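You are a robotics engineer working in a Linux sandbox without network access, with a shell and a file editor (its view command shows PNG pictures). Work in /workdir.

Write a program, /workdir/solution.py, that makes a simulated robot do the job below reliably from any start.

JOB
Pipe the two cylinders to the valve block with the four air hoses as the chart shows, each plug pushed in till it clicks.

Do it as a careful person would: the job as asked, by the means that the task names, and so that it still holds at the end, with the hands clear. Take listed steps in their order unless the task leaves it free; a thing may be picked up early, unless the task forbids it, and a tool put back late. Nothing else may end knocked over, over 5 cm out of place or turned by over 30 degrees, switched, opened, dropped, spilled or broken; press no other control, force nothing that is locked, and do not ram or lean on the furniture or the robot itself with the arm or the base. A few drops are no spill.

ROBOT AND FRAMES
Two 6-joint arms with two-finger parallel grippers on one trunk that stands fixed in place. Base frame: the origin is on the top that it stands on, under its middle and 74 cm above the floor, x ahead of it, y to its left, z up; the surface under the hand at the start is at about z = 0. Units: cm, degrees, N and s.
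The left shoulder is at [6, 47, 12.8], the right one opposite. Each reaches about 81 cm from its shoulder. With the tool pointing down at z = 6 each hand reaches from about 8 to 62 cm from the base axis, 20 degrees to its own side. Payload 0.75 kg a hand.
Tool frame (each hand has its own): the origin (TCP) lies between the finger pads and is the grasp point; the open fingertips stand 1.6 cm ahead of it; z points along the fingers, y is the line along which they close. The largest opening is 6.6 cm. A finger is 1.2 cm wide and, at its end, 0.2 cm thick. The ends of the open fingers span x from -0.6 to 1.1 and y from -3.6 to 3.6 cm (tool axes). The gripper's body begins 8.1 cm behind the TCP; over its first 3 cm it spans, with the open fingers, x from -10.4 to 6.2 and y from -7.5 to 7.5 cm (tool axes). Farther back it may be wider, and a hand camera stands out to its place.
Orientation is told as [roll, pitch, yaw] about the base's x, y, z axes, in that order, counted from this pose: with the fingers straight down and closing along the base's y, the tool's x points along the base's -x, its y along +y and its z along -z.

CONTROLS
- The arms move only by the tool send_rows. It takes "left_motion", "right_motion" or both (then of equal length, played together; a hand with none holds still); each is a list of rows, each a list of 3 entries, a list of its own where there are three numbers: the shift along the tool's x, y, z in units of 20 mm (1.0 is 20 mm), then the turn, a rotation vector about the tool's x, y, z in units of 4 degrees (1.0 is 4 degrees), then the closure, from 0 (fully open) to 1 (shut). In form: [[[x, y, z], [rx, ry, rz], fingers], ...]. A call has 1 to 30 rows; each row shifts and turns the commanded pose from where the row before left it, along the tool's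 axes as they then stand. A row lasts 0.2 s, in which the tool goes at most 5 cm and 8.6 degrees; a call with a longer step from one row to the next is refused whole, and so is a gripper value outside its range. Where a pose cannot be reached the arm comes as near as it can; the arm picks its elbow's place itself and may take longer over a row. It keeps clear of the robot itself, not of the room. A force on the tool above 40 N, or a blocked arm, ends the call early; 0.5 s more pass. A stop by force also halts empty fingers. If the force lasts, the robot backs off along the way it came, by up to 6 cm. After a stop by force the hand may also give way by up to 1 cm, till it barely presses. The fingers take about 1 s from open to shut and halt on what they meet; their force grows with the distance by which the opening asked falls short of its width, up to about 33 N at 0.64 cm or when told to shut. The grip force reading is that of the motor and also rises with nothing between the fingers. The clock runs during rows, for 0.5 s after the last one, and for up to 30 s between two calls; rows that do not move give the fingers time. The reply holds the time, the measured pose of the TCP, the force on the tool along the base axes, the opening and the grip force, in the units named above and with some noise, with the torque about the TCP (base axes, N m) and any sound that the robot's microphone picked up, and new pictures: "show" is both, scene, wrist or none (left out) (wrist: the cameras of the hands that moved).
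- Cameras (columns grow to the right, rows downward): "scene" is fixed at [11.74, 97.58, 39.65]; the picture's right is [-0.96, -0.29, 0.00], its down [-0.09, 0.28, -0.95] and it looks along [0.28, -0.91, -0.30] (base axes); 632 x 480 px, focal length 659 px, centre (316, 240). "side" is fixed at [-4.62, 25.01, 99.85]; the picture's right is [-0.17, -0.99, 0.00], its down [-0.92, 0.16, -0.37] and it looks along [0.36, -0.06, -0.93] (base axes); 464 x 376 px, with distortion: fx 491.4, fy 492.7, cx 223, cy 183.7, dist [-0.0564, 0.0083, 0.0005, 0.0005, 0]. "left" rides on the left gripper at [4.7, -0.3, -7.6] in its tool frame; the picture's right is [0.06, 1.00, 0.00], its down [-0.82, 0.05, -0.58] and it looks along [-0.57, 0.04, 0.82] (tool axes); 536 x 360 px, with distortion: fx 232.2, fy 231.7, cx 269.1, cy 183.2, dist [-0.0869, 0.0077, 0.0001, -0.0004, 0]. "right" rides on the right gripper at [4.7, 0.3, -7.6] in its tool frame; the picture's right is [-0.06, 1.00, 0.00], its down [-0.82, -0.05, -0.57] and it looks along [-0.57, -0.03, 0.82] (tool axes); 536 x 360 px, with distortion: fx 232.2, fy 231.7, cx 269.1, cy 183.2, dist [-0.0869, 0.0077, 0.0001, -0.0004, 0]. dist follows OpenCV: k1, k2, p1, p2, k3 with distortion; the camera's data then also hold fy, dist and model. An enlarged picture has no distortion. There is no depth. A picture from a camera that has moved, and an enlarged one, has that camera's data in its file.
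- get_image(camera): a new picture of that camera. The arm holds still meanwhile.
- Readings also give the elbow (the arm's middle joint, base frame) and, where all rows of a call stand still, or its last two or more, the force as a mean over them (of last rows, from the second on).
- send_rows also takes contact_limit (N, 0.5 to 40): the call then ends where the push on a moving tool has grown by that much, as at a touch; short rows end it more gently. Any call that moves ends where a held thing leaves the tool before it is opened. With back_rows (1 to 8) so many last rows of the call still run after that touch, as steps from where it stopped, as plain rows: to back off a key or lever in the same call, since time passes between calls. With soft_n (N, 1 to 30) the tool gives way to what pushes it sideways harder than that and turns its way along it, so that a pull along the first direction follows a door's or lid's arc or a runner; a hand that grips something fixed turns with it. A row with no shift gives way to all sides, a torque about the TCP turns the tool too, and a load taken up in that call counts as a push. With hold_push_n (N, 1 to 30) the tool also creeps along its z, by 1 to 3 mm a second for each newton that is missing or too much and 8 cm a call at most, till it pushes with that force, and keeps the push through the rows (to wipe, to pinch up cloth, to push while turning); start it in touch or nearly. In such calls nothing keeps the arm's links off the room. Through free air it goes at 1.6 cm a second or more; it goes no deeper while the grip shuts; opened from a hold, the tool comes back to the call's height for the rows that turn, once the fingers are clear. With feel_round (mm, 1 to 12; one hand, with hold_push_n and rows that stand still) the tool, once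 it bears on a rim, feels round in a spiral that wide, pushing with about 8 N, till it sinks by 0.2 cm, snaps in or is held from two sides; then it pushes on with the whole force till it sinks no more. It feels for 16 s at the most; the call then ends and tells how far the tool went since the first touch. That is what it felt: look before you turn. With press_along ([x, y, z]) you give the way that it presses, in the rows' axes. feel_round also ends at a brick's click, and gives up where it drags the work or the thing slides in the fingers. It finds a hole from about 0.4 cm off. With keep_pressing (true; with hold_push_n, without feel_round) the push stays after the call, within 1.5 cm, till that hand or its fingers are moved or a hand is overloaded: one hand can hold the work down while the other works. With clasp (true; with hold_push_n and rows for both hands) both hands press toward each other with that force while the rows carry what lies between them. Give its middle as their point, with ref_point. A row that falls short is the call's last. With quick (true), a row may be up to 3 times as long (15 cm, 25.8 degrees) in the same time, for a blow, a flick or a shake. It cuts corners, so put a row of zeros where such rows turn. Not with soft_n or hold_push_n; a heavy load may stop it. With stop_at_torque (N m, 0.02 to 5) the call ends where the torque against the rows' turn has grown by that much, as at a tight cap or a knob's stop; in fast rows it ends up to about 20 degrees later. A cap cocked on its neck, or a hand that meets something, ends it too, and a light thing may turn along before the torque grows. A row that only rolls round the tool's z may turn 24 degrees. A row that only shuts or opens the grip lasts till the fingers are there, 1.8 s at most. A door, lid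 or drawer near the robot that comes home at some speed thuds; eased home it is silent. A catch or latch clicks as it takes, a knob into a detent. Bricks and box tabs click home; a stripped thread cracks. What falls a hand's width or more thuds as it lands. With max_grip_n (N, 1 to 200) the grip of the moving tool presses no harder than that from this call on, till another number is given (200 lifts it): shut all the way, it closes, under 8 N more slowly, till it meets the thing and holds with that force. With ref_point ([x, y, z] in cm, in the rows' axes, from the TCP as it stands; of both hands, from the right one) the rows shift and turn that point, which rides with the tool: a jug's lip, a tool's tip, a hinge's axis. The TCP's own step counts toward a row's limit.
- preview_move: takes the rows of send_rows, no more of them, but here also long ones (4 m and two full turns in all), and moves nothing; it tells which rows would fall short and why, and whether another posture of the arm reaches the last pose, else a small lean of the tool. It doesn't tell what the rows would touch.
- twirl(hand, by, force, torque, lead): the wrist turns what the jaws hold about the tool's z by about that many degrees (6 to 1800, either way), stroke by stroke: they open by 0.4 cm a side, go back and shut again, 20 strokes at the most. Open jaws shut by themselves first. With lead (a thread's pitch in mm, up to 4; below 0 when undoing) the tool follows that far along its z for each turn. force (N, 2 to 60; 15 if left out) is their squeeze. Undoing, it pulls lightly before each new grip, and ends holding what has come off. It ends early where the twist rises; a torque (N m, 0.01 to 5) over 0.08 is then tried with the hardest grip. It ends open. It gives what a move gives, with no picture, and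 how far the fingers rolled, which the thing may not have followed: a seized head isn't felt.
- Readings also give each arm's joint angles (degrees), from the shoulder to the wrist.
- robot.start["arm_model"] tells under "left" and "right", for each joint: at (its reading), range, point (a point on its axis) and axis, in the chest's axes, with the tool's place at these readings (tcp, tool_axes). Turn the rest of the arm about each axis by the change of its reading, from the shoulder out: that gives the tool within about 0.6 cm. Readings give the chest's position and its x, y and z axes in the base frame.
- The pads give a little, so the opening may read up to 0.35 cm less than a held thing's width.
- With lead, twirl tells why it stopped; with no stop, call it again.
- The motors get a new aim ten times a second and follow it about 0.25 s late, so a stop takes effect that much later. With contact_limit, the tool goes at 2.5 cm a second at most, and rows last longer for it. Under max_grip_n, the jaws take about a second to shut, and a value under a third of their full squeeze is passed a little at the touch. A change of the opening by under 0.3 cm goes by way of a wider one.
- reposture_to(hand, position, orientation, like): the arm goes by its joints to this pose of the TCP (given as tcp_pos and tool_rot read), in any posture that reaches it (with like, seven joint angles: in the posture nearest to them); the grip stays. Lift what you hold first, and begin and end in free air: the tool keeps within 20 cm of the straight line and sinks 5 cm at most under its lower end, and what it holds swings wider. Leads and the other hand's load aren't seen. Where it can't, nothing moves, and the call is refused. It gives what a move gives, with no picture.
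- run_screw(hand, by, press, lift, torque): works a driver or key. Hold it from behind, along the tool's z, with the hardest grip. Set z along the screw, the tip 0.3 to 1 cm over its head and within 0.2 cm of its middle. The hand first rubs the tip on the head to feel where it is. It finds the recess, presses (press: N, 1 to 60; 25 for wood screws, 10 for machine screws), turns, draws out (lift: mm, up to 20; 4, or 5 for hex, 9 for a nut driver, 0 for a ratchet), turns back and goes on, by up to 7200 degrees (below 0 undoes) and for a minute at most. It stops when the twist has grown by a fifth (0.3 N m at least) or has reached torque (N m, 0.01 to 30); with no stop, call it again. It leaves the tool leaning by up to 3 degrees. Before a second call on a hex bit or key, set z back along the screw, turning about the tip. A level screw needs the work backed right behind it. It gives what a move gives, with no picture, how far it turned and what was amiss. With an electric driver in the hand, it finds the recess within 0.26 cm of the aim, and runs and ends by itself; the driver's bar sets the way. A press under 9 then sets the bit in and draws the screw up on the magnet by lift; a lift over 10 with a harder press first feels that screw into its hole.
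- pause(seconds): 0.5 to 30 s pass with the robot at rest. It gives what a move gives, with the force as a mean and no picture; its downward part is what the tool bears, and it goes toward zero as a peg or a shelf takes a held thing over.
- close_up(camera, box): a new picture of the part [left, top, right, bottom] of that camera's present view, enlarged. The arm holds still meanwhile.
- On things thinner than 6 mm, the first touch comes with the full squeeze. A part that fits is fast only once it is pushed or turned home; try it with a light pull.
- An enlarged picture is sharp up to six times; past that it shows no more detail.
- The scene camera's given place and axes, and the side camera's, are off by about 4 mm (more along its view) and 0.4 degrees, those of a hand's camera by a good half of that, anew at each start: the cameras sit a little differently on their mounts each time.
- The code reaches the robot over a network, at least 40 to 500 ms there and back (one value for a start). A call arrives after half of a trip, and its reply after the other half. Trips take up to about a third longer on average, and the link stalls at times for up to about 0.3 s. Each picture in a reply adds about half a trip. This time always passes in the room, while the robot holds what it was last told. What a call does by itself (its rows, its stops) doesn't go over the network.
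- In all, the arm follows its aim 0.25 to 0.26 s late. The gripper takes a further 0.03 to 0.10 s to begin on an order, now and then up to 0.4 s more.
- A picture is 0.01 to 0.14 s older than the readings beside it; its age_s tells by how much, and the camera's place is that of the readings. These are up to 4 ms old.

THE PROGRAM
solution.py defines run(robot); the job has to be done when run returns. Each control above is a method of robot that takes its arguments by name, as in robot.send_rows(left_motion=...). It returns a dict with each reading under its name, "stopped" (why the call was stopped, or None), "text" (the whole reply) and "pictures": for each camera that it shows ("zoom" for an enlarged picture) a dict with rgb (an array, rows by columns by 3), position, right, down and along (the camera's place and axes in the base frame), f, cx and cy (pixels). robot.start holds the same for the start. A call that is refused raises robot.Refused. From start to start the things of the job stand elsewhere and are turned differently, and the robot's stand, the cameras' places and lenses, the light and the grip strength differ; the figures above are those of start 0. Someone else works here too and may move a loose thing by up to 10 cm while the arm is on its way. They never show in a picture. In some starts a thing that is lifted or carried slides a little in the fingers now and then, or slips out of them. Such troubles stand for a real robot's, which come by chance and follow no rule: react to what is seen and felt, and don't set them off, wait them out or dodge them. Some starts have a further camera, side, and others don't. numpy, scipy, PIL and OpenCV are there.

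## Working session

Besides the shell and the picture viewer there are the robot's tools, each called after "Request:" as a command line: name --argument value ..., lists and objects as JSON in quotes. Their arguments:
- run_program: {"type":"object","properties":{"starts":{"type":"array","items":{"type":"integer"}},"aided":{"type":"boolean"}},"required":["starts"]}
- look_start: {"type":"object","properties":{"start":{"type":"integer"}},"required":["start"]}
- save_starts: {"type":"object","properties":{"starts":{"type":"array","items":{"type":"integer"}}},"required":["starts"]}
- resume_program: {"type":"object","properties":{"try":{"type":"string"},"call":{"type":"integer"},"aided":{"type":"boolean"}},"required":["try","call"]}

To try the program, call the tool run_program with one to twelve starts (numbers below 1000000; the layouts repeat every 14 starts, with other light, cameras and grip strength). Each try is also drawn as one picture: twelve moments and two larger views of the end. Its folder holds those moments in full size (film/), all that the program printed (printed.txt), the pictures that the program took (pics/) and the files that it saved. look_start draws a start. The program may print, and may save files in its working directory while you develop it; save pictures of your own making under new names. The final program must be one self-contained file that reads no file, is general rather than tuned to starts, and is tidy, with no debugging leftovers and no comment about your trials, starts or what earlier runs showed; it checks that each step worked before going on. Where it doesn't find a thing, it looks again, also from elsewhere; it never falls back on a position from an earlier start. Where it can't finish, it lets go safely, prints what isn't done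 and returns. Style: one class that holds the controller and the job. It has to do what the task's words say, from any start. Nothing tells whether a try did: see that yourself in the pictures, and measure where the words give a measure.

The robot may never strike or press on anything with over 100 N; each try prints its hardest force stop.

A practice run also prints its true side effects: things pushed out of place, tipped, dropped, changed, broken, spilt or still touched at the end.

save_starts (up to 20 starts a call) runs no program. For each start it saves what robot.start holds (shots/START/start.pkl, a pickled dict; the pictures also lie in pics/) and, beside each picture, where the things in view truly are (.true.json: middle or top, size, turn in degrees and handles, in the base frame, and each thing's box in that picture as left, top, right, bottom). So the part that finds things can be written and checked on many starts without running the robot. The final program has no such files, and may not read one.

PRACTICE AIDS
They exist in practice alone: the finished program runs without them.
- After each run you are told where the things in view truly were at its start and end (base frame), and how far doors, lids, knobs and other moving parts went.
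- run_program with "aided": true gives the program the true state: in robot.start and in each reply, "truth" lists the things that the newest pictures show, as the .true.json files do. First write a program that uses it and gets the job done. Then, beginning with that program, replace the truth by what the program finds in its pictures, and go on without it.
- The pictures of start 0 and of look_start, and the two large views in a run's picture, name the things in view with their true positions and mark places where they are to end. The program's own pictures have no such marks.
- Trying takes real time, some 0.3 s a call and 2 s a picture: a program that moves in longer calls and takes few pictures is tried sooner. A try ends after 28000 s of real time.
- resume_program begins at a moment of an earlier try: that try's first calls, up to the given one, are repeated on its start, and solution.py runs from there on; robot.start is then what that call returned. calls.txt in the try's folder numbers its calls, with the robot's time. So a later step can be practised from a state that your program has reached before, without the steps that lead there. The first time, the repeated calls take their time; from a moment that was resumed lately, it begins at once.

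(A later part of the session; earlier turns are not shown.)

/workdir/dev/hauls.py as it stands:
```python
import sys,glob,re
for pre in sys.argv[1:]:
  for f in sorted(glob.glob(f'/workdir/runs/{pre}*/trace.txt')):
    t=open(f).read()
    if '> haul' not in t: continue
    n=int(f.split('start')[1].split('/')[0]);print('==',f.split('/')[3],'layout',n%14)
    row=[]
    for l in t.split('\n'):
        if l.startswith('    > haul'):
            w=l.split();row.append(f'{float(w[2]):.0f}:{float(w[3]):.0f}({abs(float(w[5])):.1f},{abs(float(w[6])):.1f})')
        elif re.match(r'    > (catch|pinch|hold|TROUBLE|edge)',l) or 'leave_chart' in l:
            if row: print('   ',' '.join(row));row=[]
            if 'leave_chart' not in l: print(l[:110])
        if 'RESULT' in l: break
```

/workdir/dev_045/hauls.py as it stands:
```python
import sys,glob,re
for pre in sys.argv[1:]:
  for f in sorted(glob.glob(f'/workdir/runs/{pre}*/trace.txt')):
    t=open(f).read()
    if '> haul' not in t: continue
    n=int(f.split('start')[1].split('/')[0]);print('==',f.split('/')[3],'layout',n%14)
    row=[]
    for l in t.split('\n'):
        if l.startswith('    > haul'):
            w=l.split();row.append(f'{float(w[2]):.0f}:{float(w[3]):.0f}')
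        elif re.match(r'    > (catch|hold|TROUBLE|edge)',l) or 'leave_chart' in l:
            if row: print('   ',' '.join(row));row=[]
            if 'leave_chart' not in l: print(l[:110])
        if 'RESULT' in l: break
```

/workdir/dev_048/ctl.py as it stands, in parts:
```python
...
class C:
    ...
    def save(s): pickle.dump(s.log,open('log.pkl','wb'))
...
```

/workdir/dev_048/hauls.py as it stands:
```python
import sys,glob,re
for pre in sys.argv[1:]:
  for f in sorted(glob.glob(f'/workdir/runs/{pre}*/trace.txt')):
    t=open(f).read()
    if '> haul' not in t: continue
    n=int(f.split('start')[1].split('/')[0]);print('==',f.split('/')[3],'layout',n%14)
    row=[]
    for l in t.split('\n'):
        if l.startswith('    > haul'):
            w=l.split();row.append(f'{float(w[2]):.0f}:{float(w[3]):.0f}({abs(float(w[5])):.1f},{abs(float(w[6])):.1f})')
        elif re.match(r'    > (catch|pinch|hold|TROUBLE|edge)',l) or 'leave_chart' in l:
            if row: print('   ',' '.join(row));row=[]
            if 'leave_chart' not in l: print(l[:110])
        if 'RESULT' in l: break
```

```bash
cd /workdir/dev; python hauls.py 049_start66; sed -n 1,200p ../runs/049_start66/trace.txt | cut -c1-260 | awk 'NR>=30' | head -170
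```

```text
== 049_start66 layout 10
    > edge red 1.2 1.9328014709574806 26.035136132171598
    > catch 1.08 [-0.16  7.52  0.3 ]
    > pinch 2 10 [ -24.32   64.58   47.54 -103.76   59.67   84.87]
    > hold [22.77 -8.26  0.3 ] [ 0.06 -1.    0.  ] 1.3471590536815377
    0:0(0.1,3.4) 2:4(0.1,3.4) 4:6(0.7,3.4) 4:11(2.5,3.4) 5:14(3.7,3.5) 6:18(4.4,3.6) 7:16(4.4,3.9) 9:20(5.1,4.2) 9:20(5.3,4.2) 10:19(4.2,4.9) 11:20(4.9,5.1) 12:14(5.1,5.2) 12:22(6.5,5.4) 13:20(5.7,5.5) 14:21(4.7,6.1) 15:20(5.1,6.1) 15:14(5.1,6.1) 16:21(6.4,6.1) 17:19(5.8,6.1) 18:22(5.6,6.4) 18:16(4.7,6.4) 19:14(5.5,6.4) 20:18(5.7,6.4) 21:19(5.8,6.5) 23:9(3.5,5.3)
    > TROUBLE stopped in row 1 (right hand): the held thing left the tool; the commanded pose is now the measu
    0:-2(0.1,0.6) 2:1(0.3,0.6) 4:1(0.3,0.6) 6:2(0.3,0.6) 8:0(0.5,0.6) 10:2(0.4,0.6) 12:2(0.4,0.6) 14:1(0.5,0.6) 16:1(0.3,0.6) 18:0(0.5,0.6)
    > TROUBLE stopped in row 20 (left hand): the force on the tool passed its limit at 53 N (the readings are 
    > catch 1.11 [-0.4  15.44  0.3 ]
    > pinch 3.5 7 [ -29.85   56.77   63.79 -108.06   62.3    94.05]
    > hold [14.28 24.35  0.3 ] [0.85 0.52 0.  ] 0.8559818835490123
    > TROUBLE the chart could not be held
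21 PIC caught_hoses<free_hoses ('yellow', array([18.7, 28. ,  0.6]), 90)  
    > traced [25.   -0.05  0.2 ] 29.3
    > edge red 1.2 1.9328014709574806 26.035136132171598
22 look_for_catch<free_hose 34.3 [18.64  6.01 21.17] F [-5.9, 3.5, -1.9] w 6.6   
23 PIC look_for_catch<free_hose ('blue', array([19.6, 10.8,  0.6]), 90)  
    > traced [25.  -0.3  0.5] 13.0
    > traced [25.  -0.4  0.3] 12.7
    > catch 1.08 [-0.16  7.52  0.3 ]
    > pinch 2 10 [ -24.32   64.58   47.54 -103.76   59.67   84.87]
    > hold [22.77 -8.26  0.3 ] [ 0.06 -1.    0.  ] 1.3471590536815377
24 take_hose<draw_out 39.0 [23.04 -7.24  8.66] F [0.2, -0.6, 2.0] w 1.27   
25 take_hose<draw_out 40.7 [22.57 -7.66  3.87] F [0.2, -0.5, 1.6] w 1.27   
26 creep<set_down 41.6 [22.63 -7.7   2.83] F [-5.4, 3.3, 0.9] w 1.27   
27 set_down<take_hose 42.5 [22.71 -7.79  2.36] F [-2.9, 1.5, 1.3] w 1.27   
28 set_down<take_hose 43.4 [22.62 -7.76  1.5 ] F [-1.5, 0.6, 0.8] w 1.27   
29 set_down<take_hose 44.3 [22.62 -7.79  1.49] F [-0.4, 0.3, 3.6] w 1.27   
    > down [ 0.   -0.11  0.01]
30 take_hose<draw_out 45.4 [22.41 -7.84  1.42] F [-3.9, 2.4, 6.2] w 0.21   
31 lead<relax 46.4 [22.47 -7.93  1.43] F [1.3, -1.1, 0.4] w 0.21   
32 take_hose<draw_out 47.4 [22.24 -7.83  1.97] F [2.6, -1.5, -3.0] w 0.21   
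    > leg 1.5 [28. 44. 60. 28. 87. 67.]
    > leg 2.0 [28. 42. 63. 21. 96. 44.]
    > leg 1.9 [ 26.  40.  71. -23.  88. -48.]
33 tow<take_hose 54.1 [20.41 17.95  3.87] F [2.2, -0.6, 1.9] w 0.14   
34 hold_chart<draw_out 58.6 [ 25.05 -27.19  17.2 ] F [-5.9, -1.8, 1.0] w 6.59 R  
35 hold_chart<draw_out 60.8 [ 29.52 -27.07   9.09] F [-5.9, -2.3, 2.9] w 6.59 R  
36 hold_chart<draw_out 62.7 [ 30.44 -19.47   9.17] F [-8.1, -4.8, 2.4] w 6.59 R  
37 hold_chart<draw_out 64.4 [ 30.06 -18.76   9.58] F [-7.4, -3.3, 3.7] w 0.35 R  
38 lead<brace_chart 65.5 [ 30.08 -18.76   9.53] F [-12.8, -0.3, 23.2] w 0.32 R  
    > haul 0.0 0.3 5.7 -0.1 3.4 0.15 0.32 [ 30.08 -18.76   9.53] [-12.8  -0.3  23.2] [ 3.41  2.93  2.95  2.71 -1.01  1.36]
39 haul<work_loose 66.4 [19.96 19.96  3.22] F [6.3, -3.3, -1.1] w 0.15   
    > haul 2.0 4.5 4.6 -0.1 3.4 0.15 0.31 [ 30.08 -18.77   9.53] [-10.4   0.2  24.1] [ 3.38  2.87  3.15  2.45 -1.08  1.81]
40 haul<work_loose 67.3 [19.58 21.49  3.6 ] F [6.4, -4.7, -1.7] w 0.15   
    > haul 3.5 5.9 4.3 -0.7 3.4 0.15 0.31 [ 30.09 -18.77   9.53] [-9.3  0.3 24. ] [ 3.38  2.84  3.21  2.42 -1.08  1.75]
41 haul<work_loose 68.2 [19.3  21.84  3.67] F [9.0, -9.5, -2.5] w 0.15   
    > haul 3.9 11.1 3.0 -2.5 3.4 0.15 0.31 [ 30.09 -18.77   9.53] [-9.1  0.8 24.6] [ 3.38  2.84  3.21  2.42 -1.08  1.75]
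42 haul<work_loose 69.2 [19.22 22.85  3.57] F [11.2, -12.0, -2.5] w 0.15   
    > haul 4.9 14.0 2.3 -3.7 3.5 0.15 0.32 [ 30.01 -18.66   9.53] [-8.6  2.  23.9] [ 3.49  2.83  3.23  2.42 -1.06  1.76]
43 haul<work_loose 70.2 [19.1  24.22  3.62] F [11.9, -16.1, -2.8] w 0.15   
    > haul 6.3 18.1 1.2 -4.4 3.6 0.15 0.35 [ 29.92 -18.55   9.55] [-5.6  3.7 23.3] [ 3.59  2.78  3.38  2.33 -1.13  1.98]
44 haul<work_loose 71.1 [19.11 25.32  3.61] F [8.6, -14.3, -4.3] w 0.14   
    > haul 7.4 15.7 1.8 -4.4 3.9 0.14 0.36 [ 29.66 -18.22   9.54] [-5.5  4.7 23.8] [ 3.93  2.8   3.31  2.37 -1.1   1.92]
45 haul<work_loose 72.0 [18.82 26.47  3.78] F [12.0, -17.9, -3.9] w 0.14   
    > haul 8.6 19.9 0.8 -5.1 4.2 0.14 0.36 [ 29.45 -17.97   9.52] [-3.5  7.6 23.5] [ 4.2   2.78  3.28  2.45 -1.16  1.84]
46 haul<work_loose 72.9 [18.75 27.05  3.56] F [10.5, -18.2, -3.2] w 0.14   
    > haul 9.1 19.9 0.8 -5.3 4.2 0.14 0.36 [ 29.43 -17.95   9.51] [-4.4  6.2 23.5] [ 4.22  2.79  3.23  2.49 -1.14  1.79]
47 haul<work_loose 73.8 [16.44 27.98  3.64] F [12.0, -17.2, -3.1] w 0.15   
    > haul 10.5 19.2 0.9 -4.2 4.9 0.15 0.36 [ 28.9  -17.28   9.52] [-4.9  7.5 24.3] [ 4.92  2.77  3.29  2.46 -1.14  1.83]
48 haul<work_loose 74.7 [15.84 28.34  3.63] F [11.9, -17.7, -2.9] w 0.15   
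    > haul 10.9 19.7 0.8 -4.9 5.1 0.15 0.34 [ 28.73 -17.08   9.55] [-5.1  8.1 22.2] [ 5.14  2.82  3.25  2.46 -1.12  1.84]
49 haul<work_loose 75.6 [18.21 29.47  3.67] F [1.3, -13.9, -0.3] w 0.14   
    > haul 11.6 13.9 2.3 -5.1 5.2 0.14 0.34 [ 28.72 -17.06   9.55] [-3.7 10.2 22.7] [ 5.16  2.82  3.25  2.47 -1.1   1.84]
50 haul<work_loose 76.5 [18.3  30.2   3.58] F [11.1, -19.9, -3.2] w 0.14   
    > haul 12.3 21.7 0.3 -6.5 5.4 0.14 0.37 [ 28.53 -16.82   9.54] [-2.8 10.8 23.3] [ 5.4   2.77  3.33  2.43 -1.15  1.99]
51 haul<work_loose 77.4 [18.15 31.03  3.49] F [8.0, -18.6, -0.9] w 0.15   
    > haul 13.2 19.8 0.8 -5.7 5.5 0.15 0.37 [ 28.46 -16.74   9.52] [-3.9 10.5 24. ] [ 5.48  2.73  3.34  2.5  -1.17  1.82]
52 haul<work_loose 78.4 [15.72 31.89  3.79] F [13.0, -18.8, -4.0] w 0.15   
    > haul 14.4 21.0 0.4 -4.7 6.1 0.15 0.38 [ 27.97 -16.19   9.53] [-5.  10.6 24. ] [ 6.08  2.8   3.21  2.53 -1.19  1.76]
53 haul<work_loose 79.3 [15.3  32.06  3.59] F [11.8, -18.2, -3.4] w 0.15   
    > haul 14.7 20.2 0.6 -5.1 6.1 0.15 0.38 [ 27.96 -16.18   9.53] [-4.8 10.2 23.9] [ 6.09  2.82  3.18  2.55 -1.19  1.74]
54 haul<work_loose 80.2 [17.42 33.17  3.61] F [1.2, -14.4, -1.5] w 0.15   
    > haul 15.4 14.4 2.1 -5.1 6.1 0.15 0.38 [ 27.95 -16.17   9.53] [-4.3 12.9 23.5] [ 6.09  2.74  3.34  2.45 -1.26  1.86]
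55 haul<work_loose 81.1 [17.55 33.91  3.54] F [10.2, -19.5, -3.3] w 0.15   
    > haul 16.1 21.1 0.4 -6.4 6.1 0.15 0.38 [ 27.94 -16.16   9.53] [-4.5 11.4 22.9] [ 6.1   2.75  3.31  2.47 -1.25  1.84]
56 haul<work_loose 82.2 [17.46 34.72  3.57] F [8.8, -17.3, -2.7] w 0.15   
    > haul 16.9 18.7 1.0 -5.8 6.1 0.15 0.35 [ 27.94 -16.15   9.52] [-3.6 11.3 24. ] [ 6.11  2.72  3.35  2.47 -1.24  1.84]
57 haul<work_loose 83.3 [15.02 35.28  3.99] F [11.1, -20.3, -3.3] w 0.15   
    > haul 17.9 22.1 -0.2 -5.6 6.4 0.15 0.4 [ 27.69 -15.85   9.55] [-5.2 11.6 23.7] [ 6.42  2.67  3.49  2.45 -1.31  2.02]
58 haul<work_loose 84.2 [14.74 35.55  3.85] F [6.4, -15.0, -0.8] w 0.15   
    > haul 18.2 16.0 1.3 -4.7 6.4 0.15 0.4 [ 27.68 -15.84   9.55] [-3.9 10.3 23.8] [ 6.44  2.68  3.46  2.47 -1.3   2.  ]
59 haul<work_loose 85.1 [16.95 36.69  3.66] F [1.1, -14.6, -1.1] w 0.15   
    > haul 19.0 14.5 1.7 -5.5 6.4 0.15 0.4 [ 27.67 -15.83   9.55] [-4.  12.6 22.9] [ 6.45  2.69  3.43  2.48 -1.29  1.98]
60 haul<work_loose 86.0 [17.09 37.97  3.58] F [9.8, -16.1, -3.2] w 0.15   
    > haul 20.2 17.7 0.9 -5.7 6.4 0.15 0.38 [ 27.67 -15.83   9.54] [-3.8 11.4 23.3] [ 6.45  2.68  3.44  2.48 -1.29  1.88]
61 haul<work_loose 87.0 [16.71 38.62  3.61] F [10.2, -17.7, -3.6] w 0.14   
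    > haul 20.9 19.4 0.5 -5.8 6.5 0.14 0.38 [ 27.67 -15.82   9.54] [-3.9 12.3 22.8] [ 6.46  2.67  3.47  2.47 -1.28  1.89]
62 haul<work_loose 87.9 [13.92 40.22  3.8 ] F [6.3, -7.5, -1.8] w 0.14   
    > haul 23.0 8.6 3.6 -3.5 5.3 0.14 0.82 [ 28.33 -17.     6.89] [1.  4.7 3.6] [ 5.32  1.29  2.65  1.08 -0.7   1.21]
63 haul<work_loose 89.1 [14.35 44.    3.82] F [4.9, 0.2, -2.5] w 0.14  stopped in row 1 (right hand): the held thing left the tool; the commanded pose is now the 
    > TROUBLE stopped in row 1 (right hand): the held thing left the tool; the commanded pose is now the measured one
At 89 s: stopped in row 1 (right hand): the held thing left the tool; the commanded pose is now the measured one
64 lead<relax 90.0 [14.32 44.    3.83] F [3.9, 0.1, -2.3] w 0.14   
65 work_loose<draw_out 91.5 [16.52 34.47  4.21] F [-3.6, 1.1, 0.1] w 0.14   
66 lead<relax 92.4 [ 31.28 -21.17   5.21] F [2.5, 0.5, -0.6] w 0.05 R  
67 set_chart_back<work_loose 93.3 [ 30.39 -20.67   5.33] F [10.5, 4.2, -4.4] w 0.05 R  
68 set_chart_back<work_loose 94.2 [ 29.74 -19.93   7.78] F [9.5, 4.4, -4.3] w 0.05 R  
69 set_chart_back<work_loose 95.1 [ 28.96 -19.33   9.04] F [9.0, 4.3, -3.8] w 0.05 R  
70 lead<relax 96.0 [ 28.93 -19.33   9.04] F [3.6, 1.9, -1.7] w 0.05 R  
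71 lead<brace_chart 97.2 [ 30.23 -22.34   5.21] F [5.4, 5.3, 10.1] w 0.05 R  
    > haul 0.0 -2.0 6.3 0.1 0.6 0.14 0.05 [ 30.23 -22.34   5.21] [ 5.4  5.3 10.1] [ 0.61  1.53  0.2   1.26 -0.4   0.16]
72 haul<work_loose 98.1 [16.03 36.27  3.31] F [4.8, -0.5, -1.5] w 0.14   
    > haul 1.9 1.4 5.4 -0.3 0.6 0.14 0.05 [ 30.24 -22.34   5.21] [2.2 2.7 8.6] [ 0.6   1.51  0.26  1.23 -0.4   0.3 ]
73 haul<work_loose 99.0 [15.79 38.27  3.4 ] F [5.2, -0.2, -1.5] w 0.14   
    > haul 3.9 1.2 5.4 -0.3 0.6 0.14 0.05 [ 30.25 -22.35   5.2 ] [1.3 1.3 8.7] [ 0.59  1.48  0.29  1.2  -0.4   0.42]
74 haul<work_loose 99.9 [15.39 40.2   3.59] F [5.2, -1.1, -2.0] w 0.14   
    > haul 5.9 2.1 5.2 -0.3 0.6 0.14 0.05 [ 30.25 -22.36   5.2 ] [1.8 1.7 9.9] [ 0.6   1.56  0.14  1.32 -0.33  0.3 ]
75 haul<work_loose 101.0 [15.   42.11  3.53] F [4.2, 0.5, -0.9] w 0.14   
    > haul 7.8 0.3 5.7 -0.5 0.6 0.14 0.05 [ 30.26 -22.36   5.19] [2.3 2.6 9.6] [ 0.59  1.52  0.19  1.29 -0.33  0.43]
76 haul<work_loose 101.9 [14.55 44.06  3.43] F [4.8, -0.6, -2.2] w 0.14   
    > haul 9.8 1.5 5.4 -0.4 0.6 0.14 0.05 [ 30.26 -22.37   5.19] [1.6 1.5 9.3] [ 0.58  1.53  0.18  1.27 -0.34  0.54]
77 haul<work_loose 102.8 [14.21 46.01  3.33] F [5.0, -0.6, -1.7] w 0.14   
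    > haul 11.8 1.6 5.4 -0.4 0.6 0.14 0.05 [ 30.26 -22.37   5.18] [ 0.5  1.6 10.3] [ 0.58  1.52  0.19  1.28 -0.34  0.53]
78 haul<work_loose 103.7 [13.77 47.92  3.4 ] F [2.7, -0.7, -1.5] w 0.14   
    > haul 13.7 1.2 5.4 -0.5 0.6 0.14 0.05 [ 30.27 -22.37   5.18] [1.1 1.3 9. ] [ 0.58  1.5   0.23  1.26 -0.34  0.56]
79 haul<work_loose 104.6 [13.58 49.95  3.42] F [0.8, -0.7, -3.0] w 0.14   
    > haul 15.8 0.8 5.5 -0.3 0.6 0.14 0.05 [ 30.27 -22.37   5.18] [0.6 2.  8.8] [ 0.58  1.5   0.23  1.26 -0.34  0.56]
80 haul<work_loose 105.5 [13.51 51.83  3.66] F [-3.5, -0.7, 1.1] w 0.14   
    > haul 17.6 0.0 5.7 -0.5 0.6 0.14 0.05 [ 30.27 -22.37   5.18] [ 0.7  2.4 10. ] [ 0.58  1.5   0.24  1.24 -0.34  0.67]
81 lead<relax 106.5 [13.54 51.63  3.59] F [1.0, -1.4, -0.7] w 0.14   
82 tow<draw_out 111.0 [10.71 30.49 39.09] F [0.5, -0.5, -2.3] w 0.16   
83 lead<relax 111.9 [ 30.3  -22.38   5.21] F [2.1, -0.7, 0.8] w 0.05 R  
84 set_chart_back<leave_chart 112.8 [ 29.68 -21.33   5.44] F [-0.6, -0.3, -2.5] w 0.05 R  
85 set_chart_back<leave_chart 113.8 [ 29.35 -20.26   7.67] F [0.6, 0.9, -3.2] w 0.05 R  
86 set_chart_back<leave_chart 114.7 [ 28.88 -19.29   8.85] F [1.6, 0.3, -3.6] w 0.05 R  
87 lead<relax 115.5 [ 28.88 -19.23   9.06] F [2.0, 0.7, 0.4] w 0.05 R  
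88 leave_chart<draw_out 117.2 [ 28.84 -19.24   8.98] F [1.4, 1.4, 0.0] w 6.58 R  
89 leave_chart<draw_out 119.1 [ 29.22 -27.39   8.24] F [8.1, 2.6, -3.7] w 6.58 R  
90 leave_chart<draw_out 120.7 [ 25.04 -27.17  18.27] F [7.3, 1.7, -2.0] w 6.58 R  
91 rest<leave_chart 125.2 [ -6.75 -55.06  25.42] F [3.1, 1.4, 2.1] w 6.58 R  
92 tow<draw_out 130.1 [19.24  6.59 19.37] F [2.2, -1.1, -0.7] w 0.17  stopped in row 20 (left hand): the force on the tool passed its limit at 53 N (the reading 
    > TROUBLE stopped in row 20 (left hand): the force on the tool passed its limit at 53 N (the readings are from after the stop); the commanded pose is now the measured one
At 130 s: stopped in row 20 (left hand): the force on the tool passed its limit at 53 N (the readings are from after the stop); the commanded pose is now the measured one
93 lead<relax 131.0 [19.2   6.66 19.37] F [1.8, -0.5, -1.1] w 0.17   
94 free_hose<free_hoses 132.1 [19.17  6.91 19.37] F [0.2, 0.7, 1.1] w 1.92   
95 free_hose<free_hoses 133.5 [19.11  6.99 27.45] F [-5.5, 1.9, -1.9] w 1.96   
96 look_for_catch<free_hose 136.6 [19.07  6.19 21.13] F [1.3, -0.9, 2.9] w 6.59   
97 PIC look_for_catch<free_hose ('blue', array([14.6, 11. ,  0.7]), 90) [([60.3, 23.8, 7.6], -83.0)] 
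    > traced [22.6 -0.8 -4. ] 0.3
    > traced [20.25 -0.65 -5.2 ] 0.8
98 look_for_catch<free_hose 139.0 [14.34 14.04 20.76] F [5.6, -1.8, 1.4] w 6.59   
99 PIC look_for_catch<free_hose ('red', array([14.9, 18.1,  1. ]), 68) [([60.3, 23.8, 7.6], -83.0)] 
    > traced [18.55 -0.9  -0.4 ] 1.2
    > traced [16.8   1.45  3.2 ] 2.7
    > catch 1.11 [-0.4  15.44  0.3 ]
    > pinch 3.5 7 [ -29.85   56.77   63.79 -108.06   62.3    94.05]
    > hold [14.28 24.35  0.3 ] [0.85 0.52 0.  ] 0.8559818835490123
100 take_hose<draw_out 145.2 [13.64 23.82  8.97] F [4.7, -2.5, -0.7] w 1.27   
101 take_hose<draw_out 147.3 [13.79 24.2   3.96] F [0.8, 0.0, 2.2] w 1.27   
102 creep<set_down 148.2 [13.89 24.14  2.85] F [-3.0, 1.0, 1.6] w 1.27   
103 set_down<take_hose 149.1 [13.98 24.04  2.23] F [-3.9, 1.6, 1.2] w 1.27   
104 set_down<take_hose 150.0 [14.06 23.99  1.8 ] F [-4.1, 1.0, 5.2] w 1.26   
105 set_down<take_hose 150.9 [14.07 23.98  1.75] F [-2.4, 1.5, 10.4] w 1.24   
    > down [ 0.19 -0.09  0.2 ]
106 take_hose<draw_out 152.6 [14.04 23.89  1.8 ] F [-2.3, 0.9, 12.6] w 0.31   
107 lead<relax 153.5 [14.11 23.91  1.88] F [-0.5, -0.5, 5.9] w 0.24   
108 take_hose<draw_out 154.4 [14.29 23.85  3.18] F [1.1, -0.5, -3.0] w 0.24   
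    > leg 1.0 [ 28.  24. 101. -22.  77. -39.]
109 tow<take_hose 157.8 [10.93 21.6   3.9 ] F [-3.8, 2.7, 2.0] w 0.23   
110 hold_chart<draw_out 162.3 [ 18.37 -24.96  17.34] F [-5.1, -2.9, 0.9] w 6.58 R  
111 hold_chart<draw_out 164.4 [ 22.81 -25.15   9.04] F [-5.1, -1.6, 2.1] w 6.58 R  
112 hold_chart<draw_out 166.6 [ 23.16 -15.85   9.04] F [-7.1, -3.5, 2.0] w 6.58 R  
113 hold_chart<draw_out 168.3 [ 23.29 -15.78   9.02] F [-4.3, -2.2, 1.1] w 0.0 R  
114 lead<relax 169.2 [ 23.3  -15.77   9.04] F [-6.6, -3.5, 1.3] w 0.0 R  
115 set_chart_back<leave_chart 170.1 [ 21.76 -15.61   8.14] F [6.6, 4.3, -4.3] w 0.0 R  
116 lead<relax 171.0 [ 21.8  -15.58   8.11] F [-4.5, -3.0, 0.2] w 0.0 R  
117 leave_chart<draw_out 172.7 [ 21.81 -15.53   8.19] F [-4.1, -1.9, 1.4] w 6.59 R  
118 leave_chart<draw_out 174.8 [ 22.87 -25.27   8.56] F [6.5, 2.0, -4.1] w 6.59 R  
119 leave_chart<draw_out 176.4 [ 18.24 -25.1   18.16] F [6.1, 3.3, -2.6] w 6.59 R  
120 rest<leave_chart 181.1 [ -6.55 -55.2   25.64] F [2.7, 0.6, 2.2] w 6.59 R  
    > TROUBLE the chart could not be held
At 181 s: the chart could not be held
121 lead<relax 182.0 [11.   21.48  3.89] F [-1.4, 0.7, 0.7] w 0.23   
122 free_hose<free_hoses 183.1 [10.94 21.49  3.9 ] F [-1.6, 0.6, -0.9] w 2.02   
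123 free_hose<free_hoses 184.4 [10.99 21.51 11.64] F [0.8, 0.6, -2.1] w 2.02   
124 look_for_catch<free_hose 188.0 [10.74  6.39 21.12] F [-4.1, 2.0, -1.2] w 6.62   
125 PIC look_for_catch<free_hose ('blue', array([14.6, 11. ,  0.7]), 90) [([60.9, 24.2, 7.6], -88.0)] 
    > traced [17.9 -0.8  1.7] 4.1
    > traced [17.95 -1.8   1.8 ] 4.2
126 look_for_catch<free_hose 190.0 [11.77 13.85 20.75] F [5.3, -2.3, 2.1] w 6.62   
127 PIC look_for_catch<free_hose ('blue', array([14.6, 11. ,  0.7]), 90) [([60.9, 24.2, 7.6], -88.0)] 
```

View /workdir/runs/049_start66/film.png

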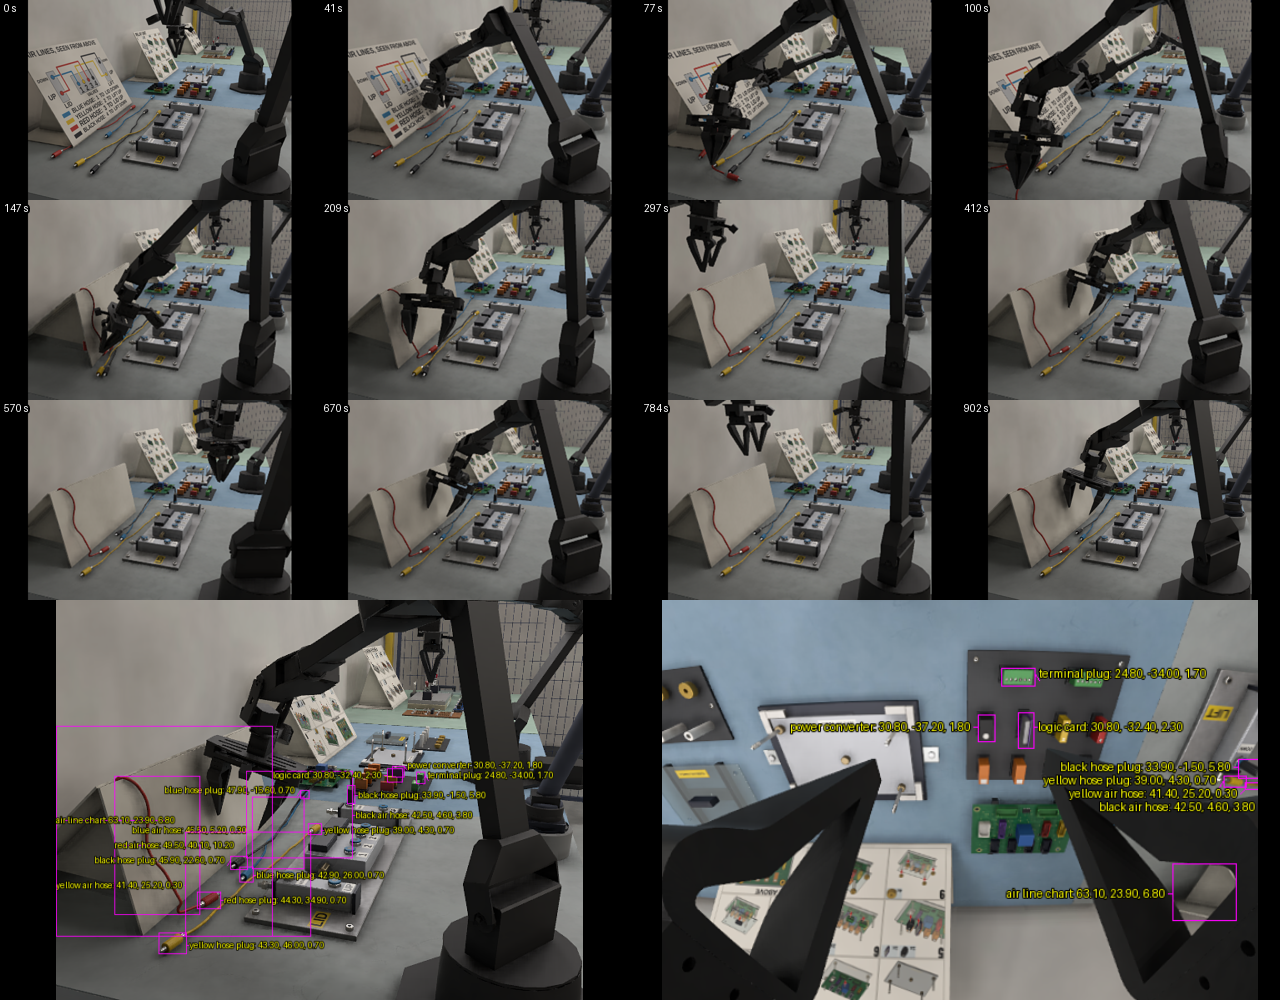

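```bash
cd /workdir/runs/049_start66; ls film; ls pics | head -40; python - <<'E'
from PIL import Image
import glob
fs=sorted(glob.glob('film/*'))
print(fs)
ims=[Image.open(f) for f in fs[2:5]]
w=sum(i.width for i in ims);h=max(i.height for i in ims)
m=Image.new('RGB',(w,h));x=0
for i in ims: m.paste(i,(x,0));x+=i.width
m.save('/workdir/v/a.png')
E
```

```text
00_0s.png
01_41s.png
02_77s.png
03_100s.png
04_147s.png
05_209s.png
06_297s.png
07_412s.png
08_570s.png
09_670s.png
10_784s.png
11_902s.png
000_left.json
000_left.png
000_right.json
000_right.png
000_scene.json
000_scene.png
000_side.json
000_side.png
004_left.json
004_left.png
006_left.json
006_left.png
008_left.json
008_left.png
011_left.json
011_left.png
013_left.json
013_left.png
016_left.json
016_left.png
018_left.json
018_left.png
020_zoom.json
020_zoom.png
023_left.json
023_left.png
025_left.json
025_left.png
028_left.json
028_left.png
117_left.json
117_left.png
120_left.json
120_left.png
151_left.json
151_left.png
153_left.json
153_left.png
155_left.json
155_left.png
['film/00_0s.png', 'film/01_41s.png', 'film/02_77s.png', 'film/03_100s.png', 'film/04_147s.png', 'film/05_209s.png', 'film/06_297s.png', 'film/07_412s.png', 'film/08_570s.png', 'film/09_670s.png', 'film/10_784s.png', 'film/11_902s.png']
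```

```bash
cd /workdir/dev; cat p3_arm.py; cat exp_free.py
```

```text
from p2_see import *


class Arm:
    """Drives one arm. The left arm's instance does the job, and calls on the right arm's for a second hand.
    Poses are true ones: the readings corrected by the calibration."""

    def __init__(self, robot, side='left', other=None):
        self.robot, self.side, self.shoulder = robot, side, SHOULDERS[side]
        self.sign = np.sign(self.shoulder[1])
        self.other = other or type(self)(robot, 'right', self)
        self.troubles = RuntimeError, robot.Refused
        self.now = robot.start
        self.closure = 0.0
        self.lag = np.zeros(6)
        self.body = np.vstack([lattice(*box) for box in HAND_BOXES])
        picture = robot.start['pictures'][self.side]
        self.gains = grey_gains(picture['rgb'])
        place, axes = self.reading()
        camera_place, camera_axes = camera_pose(picture)
        self.told_mount = axes.T @ (camera_place - place), axes.T @ camera_axes
        self.sightings = []
        self.fingertips = None
        self.adopt(np.r_[np.zeros(11), 23, 15, 0])
        self.chart = np.array([CHART_EDGE, 0, 0])
        self.wanted, self.seated = {}, {}
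        self.expect_hold()
        self.tried = []
        self.clicks = self.pops = 0

    def note(self, *words):
        pass

    def report(self, trouble):
        self.note('TROUBLE', trouble)
        print(f"At {self.now['time']:.0f} s: {trouble}")

    # Kinematics

    def forward(self, q):
        base = spin(2, -q[0])
        elbow = self.shoulder + (base @ spin(1, q[1] + ELBOW_OFFSET))[:, 2] * UPPER_ARM
        fore = base @ spin(1, q[1] + q[2] - 90)
        axes = fore @ spin(0, -q[3]) @ spin(1, q[4]) @ spin(0, -q[5]) @ FLANGE
        return elbow + fore[:, 0] * FOREARM + axes[:, 2] * HAND, axes

    def inverse(self, place, axes):
        """Joint angles for a pose, with the wrist bent forward."""
        wrist = place - axes[:, 2] * HAND - self.shoulder
        far = np.clip(np.linalg.norm(wrist), 1, UPPER_ARM + FOREARM - 1e-3)
        swing = heading_of(wrist)
        rise = 90 - angle_between(wrist, UP)
        upper = np.degrees(np.arccos((UPPER_ARM ** 2 + far ** 2 - FOREARM ** 2) / (2 * UPPER_ARM * far)))
        lower = np.degrees(np.arccos((FOREARM ** 2 + far ** 2 - UPPER_ARM ** 2) / (2 * FOREARM * far)))
        lift = 90 - rise - upper - ELBOW_OFFSET
        m = (spin(2, swing) @ spin(1, lower - rise)).T @ axes @ FLANGE.T
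        return np.array([-swing, lift, lower - rise + 90 - lift, -np.degrees(np.arctan2(m[1, 0], -m[2, 0])),
                         np.degrees(np.arccos(np.clip(m[0, 0], -1, 1))), -np.degrees(np.arctan2(m[0, 1], m[0, 2]))])

    def carry_wrist(self, q, place, point=np.zeros(3)):
        """The first three joints that bring a point of the tool to place while the wrist's joints stay as in q."""
        def where(angles):
            tcp, axes = self.forward(angles)
            return tcp + axes @ point

        q = q.copy()
        for _ in range(12):
            here = where(q)
            miss = place - here
            if miss @ miss < 1e-5:
                break
            slope = np.array([(where(q + d) - here) * 10 for d in np.eye(6)[:3] / 10]).T
            q[:3] += np.clip(np.linalg.solve(slope.T @ slope + 1e-4 * np.eye(3), slope.T @ miss), -10, 10)
        return q

    # Moving

    def call(self, name, **arguments):
        reply = getattr(self.robot, name)(**arguments)
        if self.side + '_tcp_pos' in reply:
            before = self.other.joints()
            self.now = self.other.now = reply
            self.other.lag = self.other.lag + before - self.other.joints()
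        for line in reply['text'].splitlines():
            if line.startswith('heard'):
                self.clicks += 'snap' in line
                self.pops += 'pop' in line
        return reply

    def reading(self):
        axes = Rotation.from_euler('xyz', self.now[self.side + '_tool_rot'], degrees=True).as_matrix()
        return np.array(self.now[self.side + '_tcp_pos']), axes @ FINGERS_DOWN

    def joints(self):
        return self.inverse(*self.reading()) + self.offsets

    def pose(self):
        return self.forward(self.joints())

    def force(self):
        return np.array(self.now[self.side + '_ft_force'])

    def opening(self):
        return self.now[self.side + '_gripper_width']

    def posture(self, place, axes):
        """The joint angles for a pose, or None where it is not within easy reach."""
        q = self.inverse(place, axes)
        read = q - self.offsets
        wrist = place - axes[:, 2] * HAND - self.shoulder
        easy = ((read > JOINT_LOW + 4).all() and (read < JOINT_HIGH - 3).all() and read[2] > 24 and read[4] > 18
                and np.hypot(*wrist[:2]) > 12)
        return q if easy else None

    def send(self, poses, **options):
        place, axes = self.reading()
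        rows = []
        for goal in poses:
            for next_place, next_axes in poses_between((place, axes), goal, 4.8, 24 if options.get('quick') else 8.4):
                rows.append([(axes.T @ (next_place - place) / 2).tolist(),
                             (turn_between(axes, next_axes) / 4).tolist(), self.closure])
                place, axes = next_place, next_axes
        for first in range(0, len(rows), 30):
            reply = self.call('send_rows', **{self.side + '_motion': rows[first:first + 30]}, **options)
            if reply['stopped']:
                self.lag = self.other.lag = np.zeros(6)
                raise RuntimeError(reply['stopped'])
        return reply

    def follow(self, postures, **options):
        """Runs through postures. A joint that turns back is first led across the play of its friction.
        The lag is how far each joint's command lies ahead of the joint."""
        last = self.joints()
        play = before = np.clip(self.lag, -JOINT_PLAY, JOINT_PLAY)
        aims = []
        for q in postures:
            play = np.where(abs(q - last) > 0.03, np.sign(q - last) * JOINT_PLAY, play)
            aims.append(self.forward(q - self.offsets + play - before))
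            last = q
        reply = self.send(aims, **options)
        self.lag = self.lag + play - before + last - self.joints() if len(aims) == 1 else play
        return reply

    def lead(self, lag):
        """Sets how far each joint's command lies ahead of the joint."""
        q = self.joints()
        lag = np.minimum(lag, JOINT_HIGH - 0.3 + self.offsets - q)
        self.send([self.forward(q - self.offsets + lag - self.lag)])
        self.lag = q + lag - self.joints()

    def bend(self, q, point, push):
        """By how much each of the soft joints gives when a point of the tool bears down with a force."""
        heights = [(place + axes @ point)[2] for place, axes in map(self.forward, [q, *(q + np.eye(6) / 10)])]
        return push * (heights[0] - np.array(heights[1:])) / np.radians(10) / JOINT_STIFFNESS

    def relax(self):
        self.lead(np.zeros(6))

    def line(self, place, axes=None, step=3.0, **options):
        start = self.pose()
        end = place, start[1] if axes is None else axes
        postures = [self.inverse(*pose) for pose in poses_between(start, end, step)]
        if min(q[4] for q in postures) < 10:
            raise RuntimeError('the wrist would come too straight on the way')
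        return self.follow(postures, **options)

    def shift(self, by, **options):
        return self.line(self.pose()[0] + by, **options)

    def grip(self, opening):
        self.closure = 1 - opening / FULL_OPENING
        return self.follow([self.joints()])

    def where(self, point):
        place, axes = self.pose()
        return place + axes @ point

    def nudge(self, point, by):
        """A small move of a point of the tool. The wrist, whose joints stick and slip, is left as it is."""
        q = self.joints()
        change = self.carry_wrist(q, self.where(point) + by, point) - q
        return self.follow([q + change * (abs(change) > JOINT_SLIGHT)])

    def dip(self, point):
        """How a point of the tool moves, and the shoulder turns, for 1 cm that the shoulder alone lowers it."""
        change = np.eye(6)[1] / 10
        place, axes = self.forward(self.joints() + change)
        way = place + axes @ point - self.where(point)
        return way / -way[2], change / -way[2]

    def creep(self, point, target, height, within=0.06, tries=6):
        """Brings a point of the tool to a height from which the shoulder alone lowers it on to the target."""
        for _ in range(tries):
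            way = self.dip(point)[0]
            miss = target - way * height - self.where(point)
            if np.linalg.norm(miss + way * miss[2]) < within and abs(miss[2]) < 0.1 + within:
                break
            self.nudge(point, miss * min(1, 1.5 / np.linalg.norm(miss)))

    def leg(self, start, end, arches):
        """Postures between two others: the wrist's joints turn evenly, the TCP runs straight or in an arch."""
        first, last = self.forward(start)[0], self.forward(end)[0]
        best = None
        for arch in arches:
            postures = [self.carry_wrist(start + (end - start) * t,
                                         first + (last - first) * t + UP * arch * min(1, 4 * t, 4 - 4 * t))
                        for t in np.linspace(0, 1, 21)[1:]]
            free = min(min(self.room(*self.forward(q), 3)) for q in postures[1:-2])
            if not ((postures - self.offsets > JOINT_LOW) & (postures - self.offsets < JOINT_HIGH)).all():
                free -= 10
            if best is None or free > best[0] + 0.3:
                best = free, postures
            if free > 2:
                break
        if best[0] < 2: self.note('leg', round(best[0], 1), end.round())
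        return best[1]

    def travel(self, *goals, arches=(0, 4, 8, 14), step=3.0):
        path = [self.joints()]
        for goal in goals:
            end = self.posture(*goal)
            if end is None:
                raise RuntimeError('a pose on the way is out of reach')
            path += self.leg(path[-1], end, arches)
        postures, last = [], self.forward(path[0])
        for a, b in zip(path, path[1:]):
            for t in np.arange(1, 13) / 12:
                q = a + (b - a) * t
                pose = self.forward(q)
                if np.linalg.norm(pose[0] - last[0]) > step or np.linalg.norm(turn_between(last[1], pose[1])) > 6:
                    postures.append(q)
                    last = pose
        return self.follow(postures + [path[-1]])

    # Room to move

    def on_plate(self, x, y, z=0.0):
        return self.origin + self.plate_axes @ [x, y, z]

    def plate_spot(self, points):
        return (points - self.origin) @ self.plate_axes

    def over_plate(self, x, y, z, yaw, tilt, roll=0):
        return self.on_plate(x, y, z), self.plate_axes @ tool_axes(yaw, tilt, roll)

    def reachable(self, spots):
        return (self.over_plate(*spot) for spot in spots if self.posture(*self.over_plate(*spot)) is not None)

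    def port(self, name):
        return self.on_plate(*PORTS[name], PORT_TOP)

    def board(self):
        """The middle of the chart's lower edge, and its axes: backward, to the left and up the board."""
        return self.on_plate(*self.chart[:2]), self.plate_axes @ spin(2, self.chart[2]) @ spin(1, CHART_LEAN)

    def clearance(self, points, graze=0.0):
        """Each point's distance from the fittings, the wall, the robot itself, and the chart, which may be grazed."""
        local = self.plate_spot(points)
        boxes = np.vstack([FITTINGS] + [[x - 0.7, x + 0.7, y - 0.7, y + 0.7, PORT_TOP, 9]
                                        for x, y in (PORTS[name] for name in self.seated)])
        out = np.maximum(boxes[:, 0::2] - local[:, None], local[:, None] - boxes[:, 1::2])
        fittings = (np.linalg.norm(np.maximum(out, 0), axis=2) + np.minimum(out.max(2), 0)).min(1)
        place, axes = self.board()
        board = (points - place) @ axes
        chart = np.maximum.reduce([-board[:, 0], abs(board[:, 1]) - CHART_HALF_WIDTH, board[:, 2] - CHART_LENGTH])
        post = np.hypot(points[:, 0], points[:, 1]) - 6
        base = np.hypot(*(points - self.shoulder)[:, :2].T) - np.where(points[:, 2] < 10, 11, 7)
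        return np.minimum.reduce([fittings, chart + graze, WALL - local[:, 0], post, base])

    def room(self, place, axes, opening):
        body = place + self.body @ axes.T
        fingers = place + finger_points(opening).reshape(-1, 3) @ axes.T
        return min(self.clearance(body).min(), body[:, 2].min()), self.clearance(fingers, 0.5).min()

    # Looking and calibrating

    def look(self, at=None, times=1.0):
        """A view of the hand's camera, enlarged round a place where one is given."""
        if at is None:
            picture = self.call('get_image', camera=self.side)['pictures'][self.side]
        else:
            whole = self.placed(self.view_of(self.robot.start['pictures'][self.side]), self.joints() - self.offsets)
            size = np.array(whole.rgb.shape[1::-1])
            half = size / times / 2
            middle = np.clip(project(whole, at), half, size - half)
            box = [int(edge) for edge in (*(middle - half), *(middle + half))]
            picture = self.call('close_up', camera=self.side, box=box)['pictures']['zoom']
        return self.view_of(picture)

    def view_of(self, picture):
        place, axes = camera_pose(picture)
        axes = axes @ self.told_mount[1].T
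        view = SimpleNamespace(rgb=picture['rgb'] * self.gains, bend=picture.get('dist', (0, 0)),
                               focal=np.array([picture['f'], picture.get('fy', picture['f'])]),
                               middle=np.array([picture['cx'], picture['cy']]))
        return self.placed(view, self.inverse(place - axes @ self.told_mount[0], axes))

    def placed(self, view, read):
        place, axes = self.forward(read + self.offsets)
        return SimpleNamespace(**{**vars(view), 'read': read, 'tool': (place, axes),
                                  'place': place + axes @ self.mount[0], 'axes': axes @ self.mount[1]})

    def in_hand(self, view):
        return SimpleNamespace(**{**vars(view), 'place': self.mount[0], 'axes': self.mount[1]})

    def adopt(self, x):
        """Takes a calibration: five joint offsets, the camera's shift and turn, the plate's place and yaw."""
        self.calibration = x
        self.offsets = np.r_[0, x[:5]]
        self.mount = self.told_mount[0] + x[5:8], turn(x[8:11]) @ self.told_mount[1]
        self.origin, self.plate_axes = np.r_[x[11:13], 0], spin(2, x[13])

    def calibrate(self):
        """Fits the calibration to all sightings and returns their typical miss in pixels."""
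        spread = np.r_[0.7, 0.7, 4, 4, 4, [0.25] * 3, [0.3] * 3, 1e3, 1e3, 1e3]

        def misses(x):
            self.adopt(x)
            parts = [project(self.placed(view, view.read), np.array([self.port(name) for name in names])) - pixels
                     for view, names, pixels in self.sightings]
            if self.fingertips is not None:
                parts.append((project(self.in_hand(self.sightings[0][0]), FINGERTIPS) - self.fingertips) / 2)
            return np.concatenate(parts).ravel()

        fit = least_squares(lambda x: np.r_[misses(x) / 0.4, x / spread], self.calibration, loss='soft_l1', f_scale=2)
        return np.percentile(abs(misses(fit.x)), 75)

    def sight_ports(self, view):
        """Names the rings in a view and calibrates with them."""
        first = not self.sightings
        pixels = find_rings(view)
        seen = on_plane(view, pixels, UP * PORT_TOP)
        most_turn, most_shift = (60, 30) if first else (15, 6)
        pairs = match_pattern(seen, np.array([self.port(name) for name in PORTS]), most_turn, most_shift, 0.5)
        if len(pairs) < (6 if first else 5):
            return False
        self.sightings.append((view, [list(PORTS)[k] for k, _ in pairs], pixels[[n for _, n in pairs]]))
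        self.calibrate()
        self.note('ports', len(pairs), self.calibration)
        return True

    def find_plate(self, poses):
        """Looks for the ports from these poses, then calibrates the arm on them from further ones."""
        self.closure, self.sightings, self.fingertips = 0.0, [], None
        self.adopt(np.r_[np.zeros(11), self.calibration[11:]])
        for pose in poses:
            self.travel(pose)
            view = self.look()
            gains = grey_gains(view.rgb)
            self.gains, view.rgb = self.gains * gains, view.rgb * gains
            if self.sight_ports(view):
                break
        else:
            raise RuntimeError('the plate was not found')
        brightest = view.rgb.max(-1)
        for pose in self.reachable(CALIBRATION_POSES[self.side]):
            self.travel(pose, step=3.5)
            view = self.look()
            self.sight_ports(view)
            brightest = np.maximum(brightest, view.rgb.max(-1))
        self.fingertips = find_fingertips(brightest, project(self.in_hand(view), FINGERTIPS))
        miss = self.calibrate()
        self.note('calibrated', len(self.sightings), round(miss, 2), self.calibration)
        if len(self.sightings) < 3 or miss > 1.5:
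            self.sightings = []
            raise RuntimeError(f'the {self.side} arm could not be calibrated on the ports')
from devlog import *
class F(X):
    def run(s):
        s.survey()
        print('stuck',s.free_hoses())
        s.rest();s.call('get_image',camera='scene')
        for pose in s.reachable(SURVEY_POSES[:1]): s.travel(pose);s.look()
        print('DONE')
    n=[0]
    def shot(s):
        s.n[0]+=1
        if s.n[0]%4==0: s.call('get_image',camera='scene')
```

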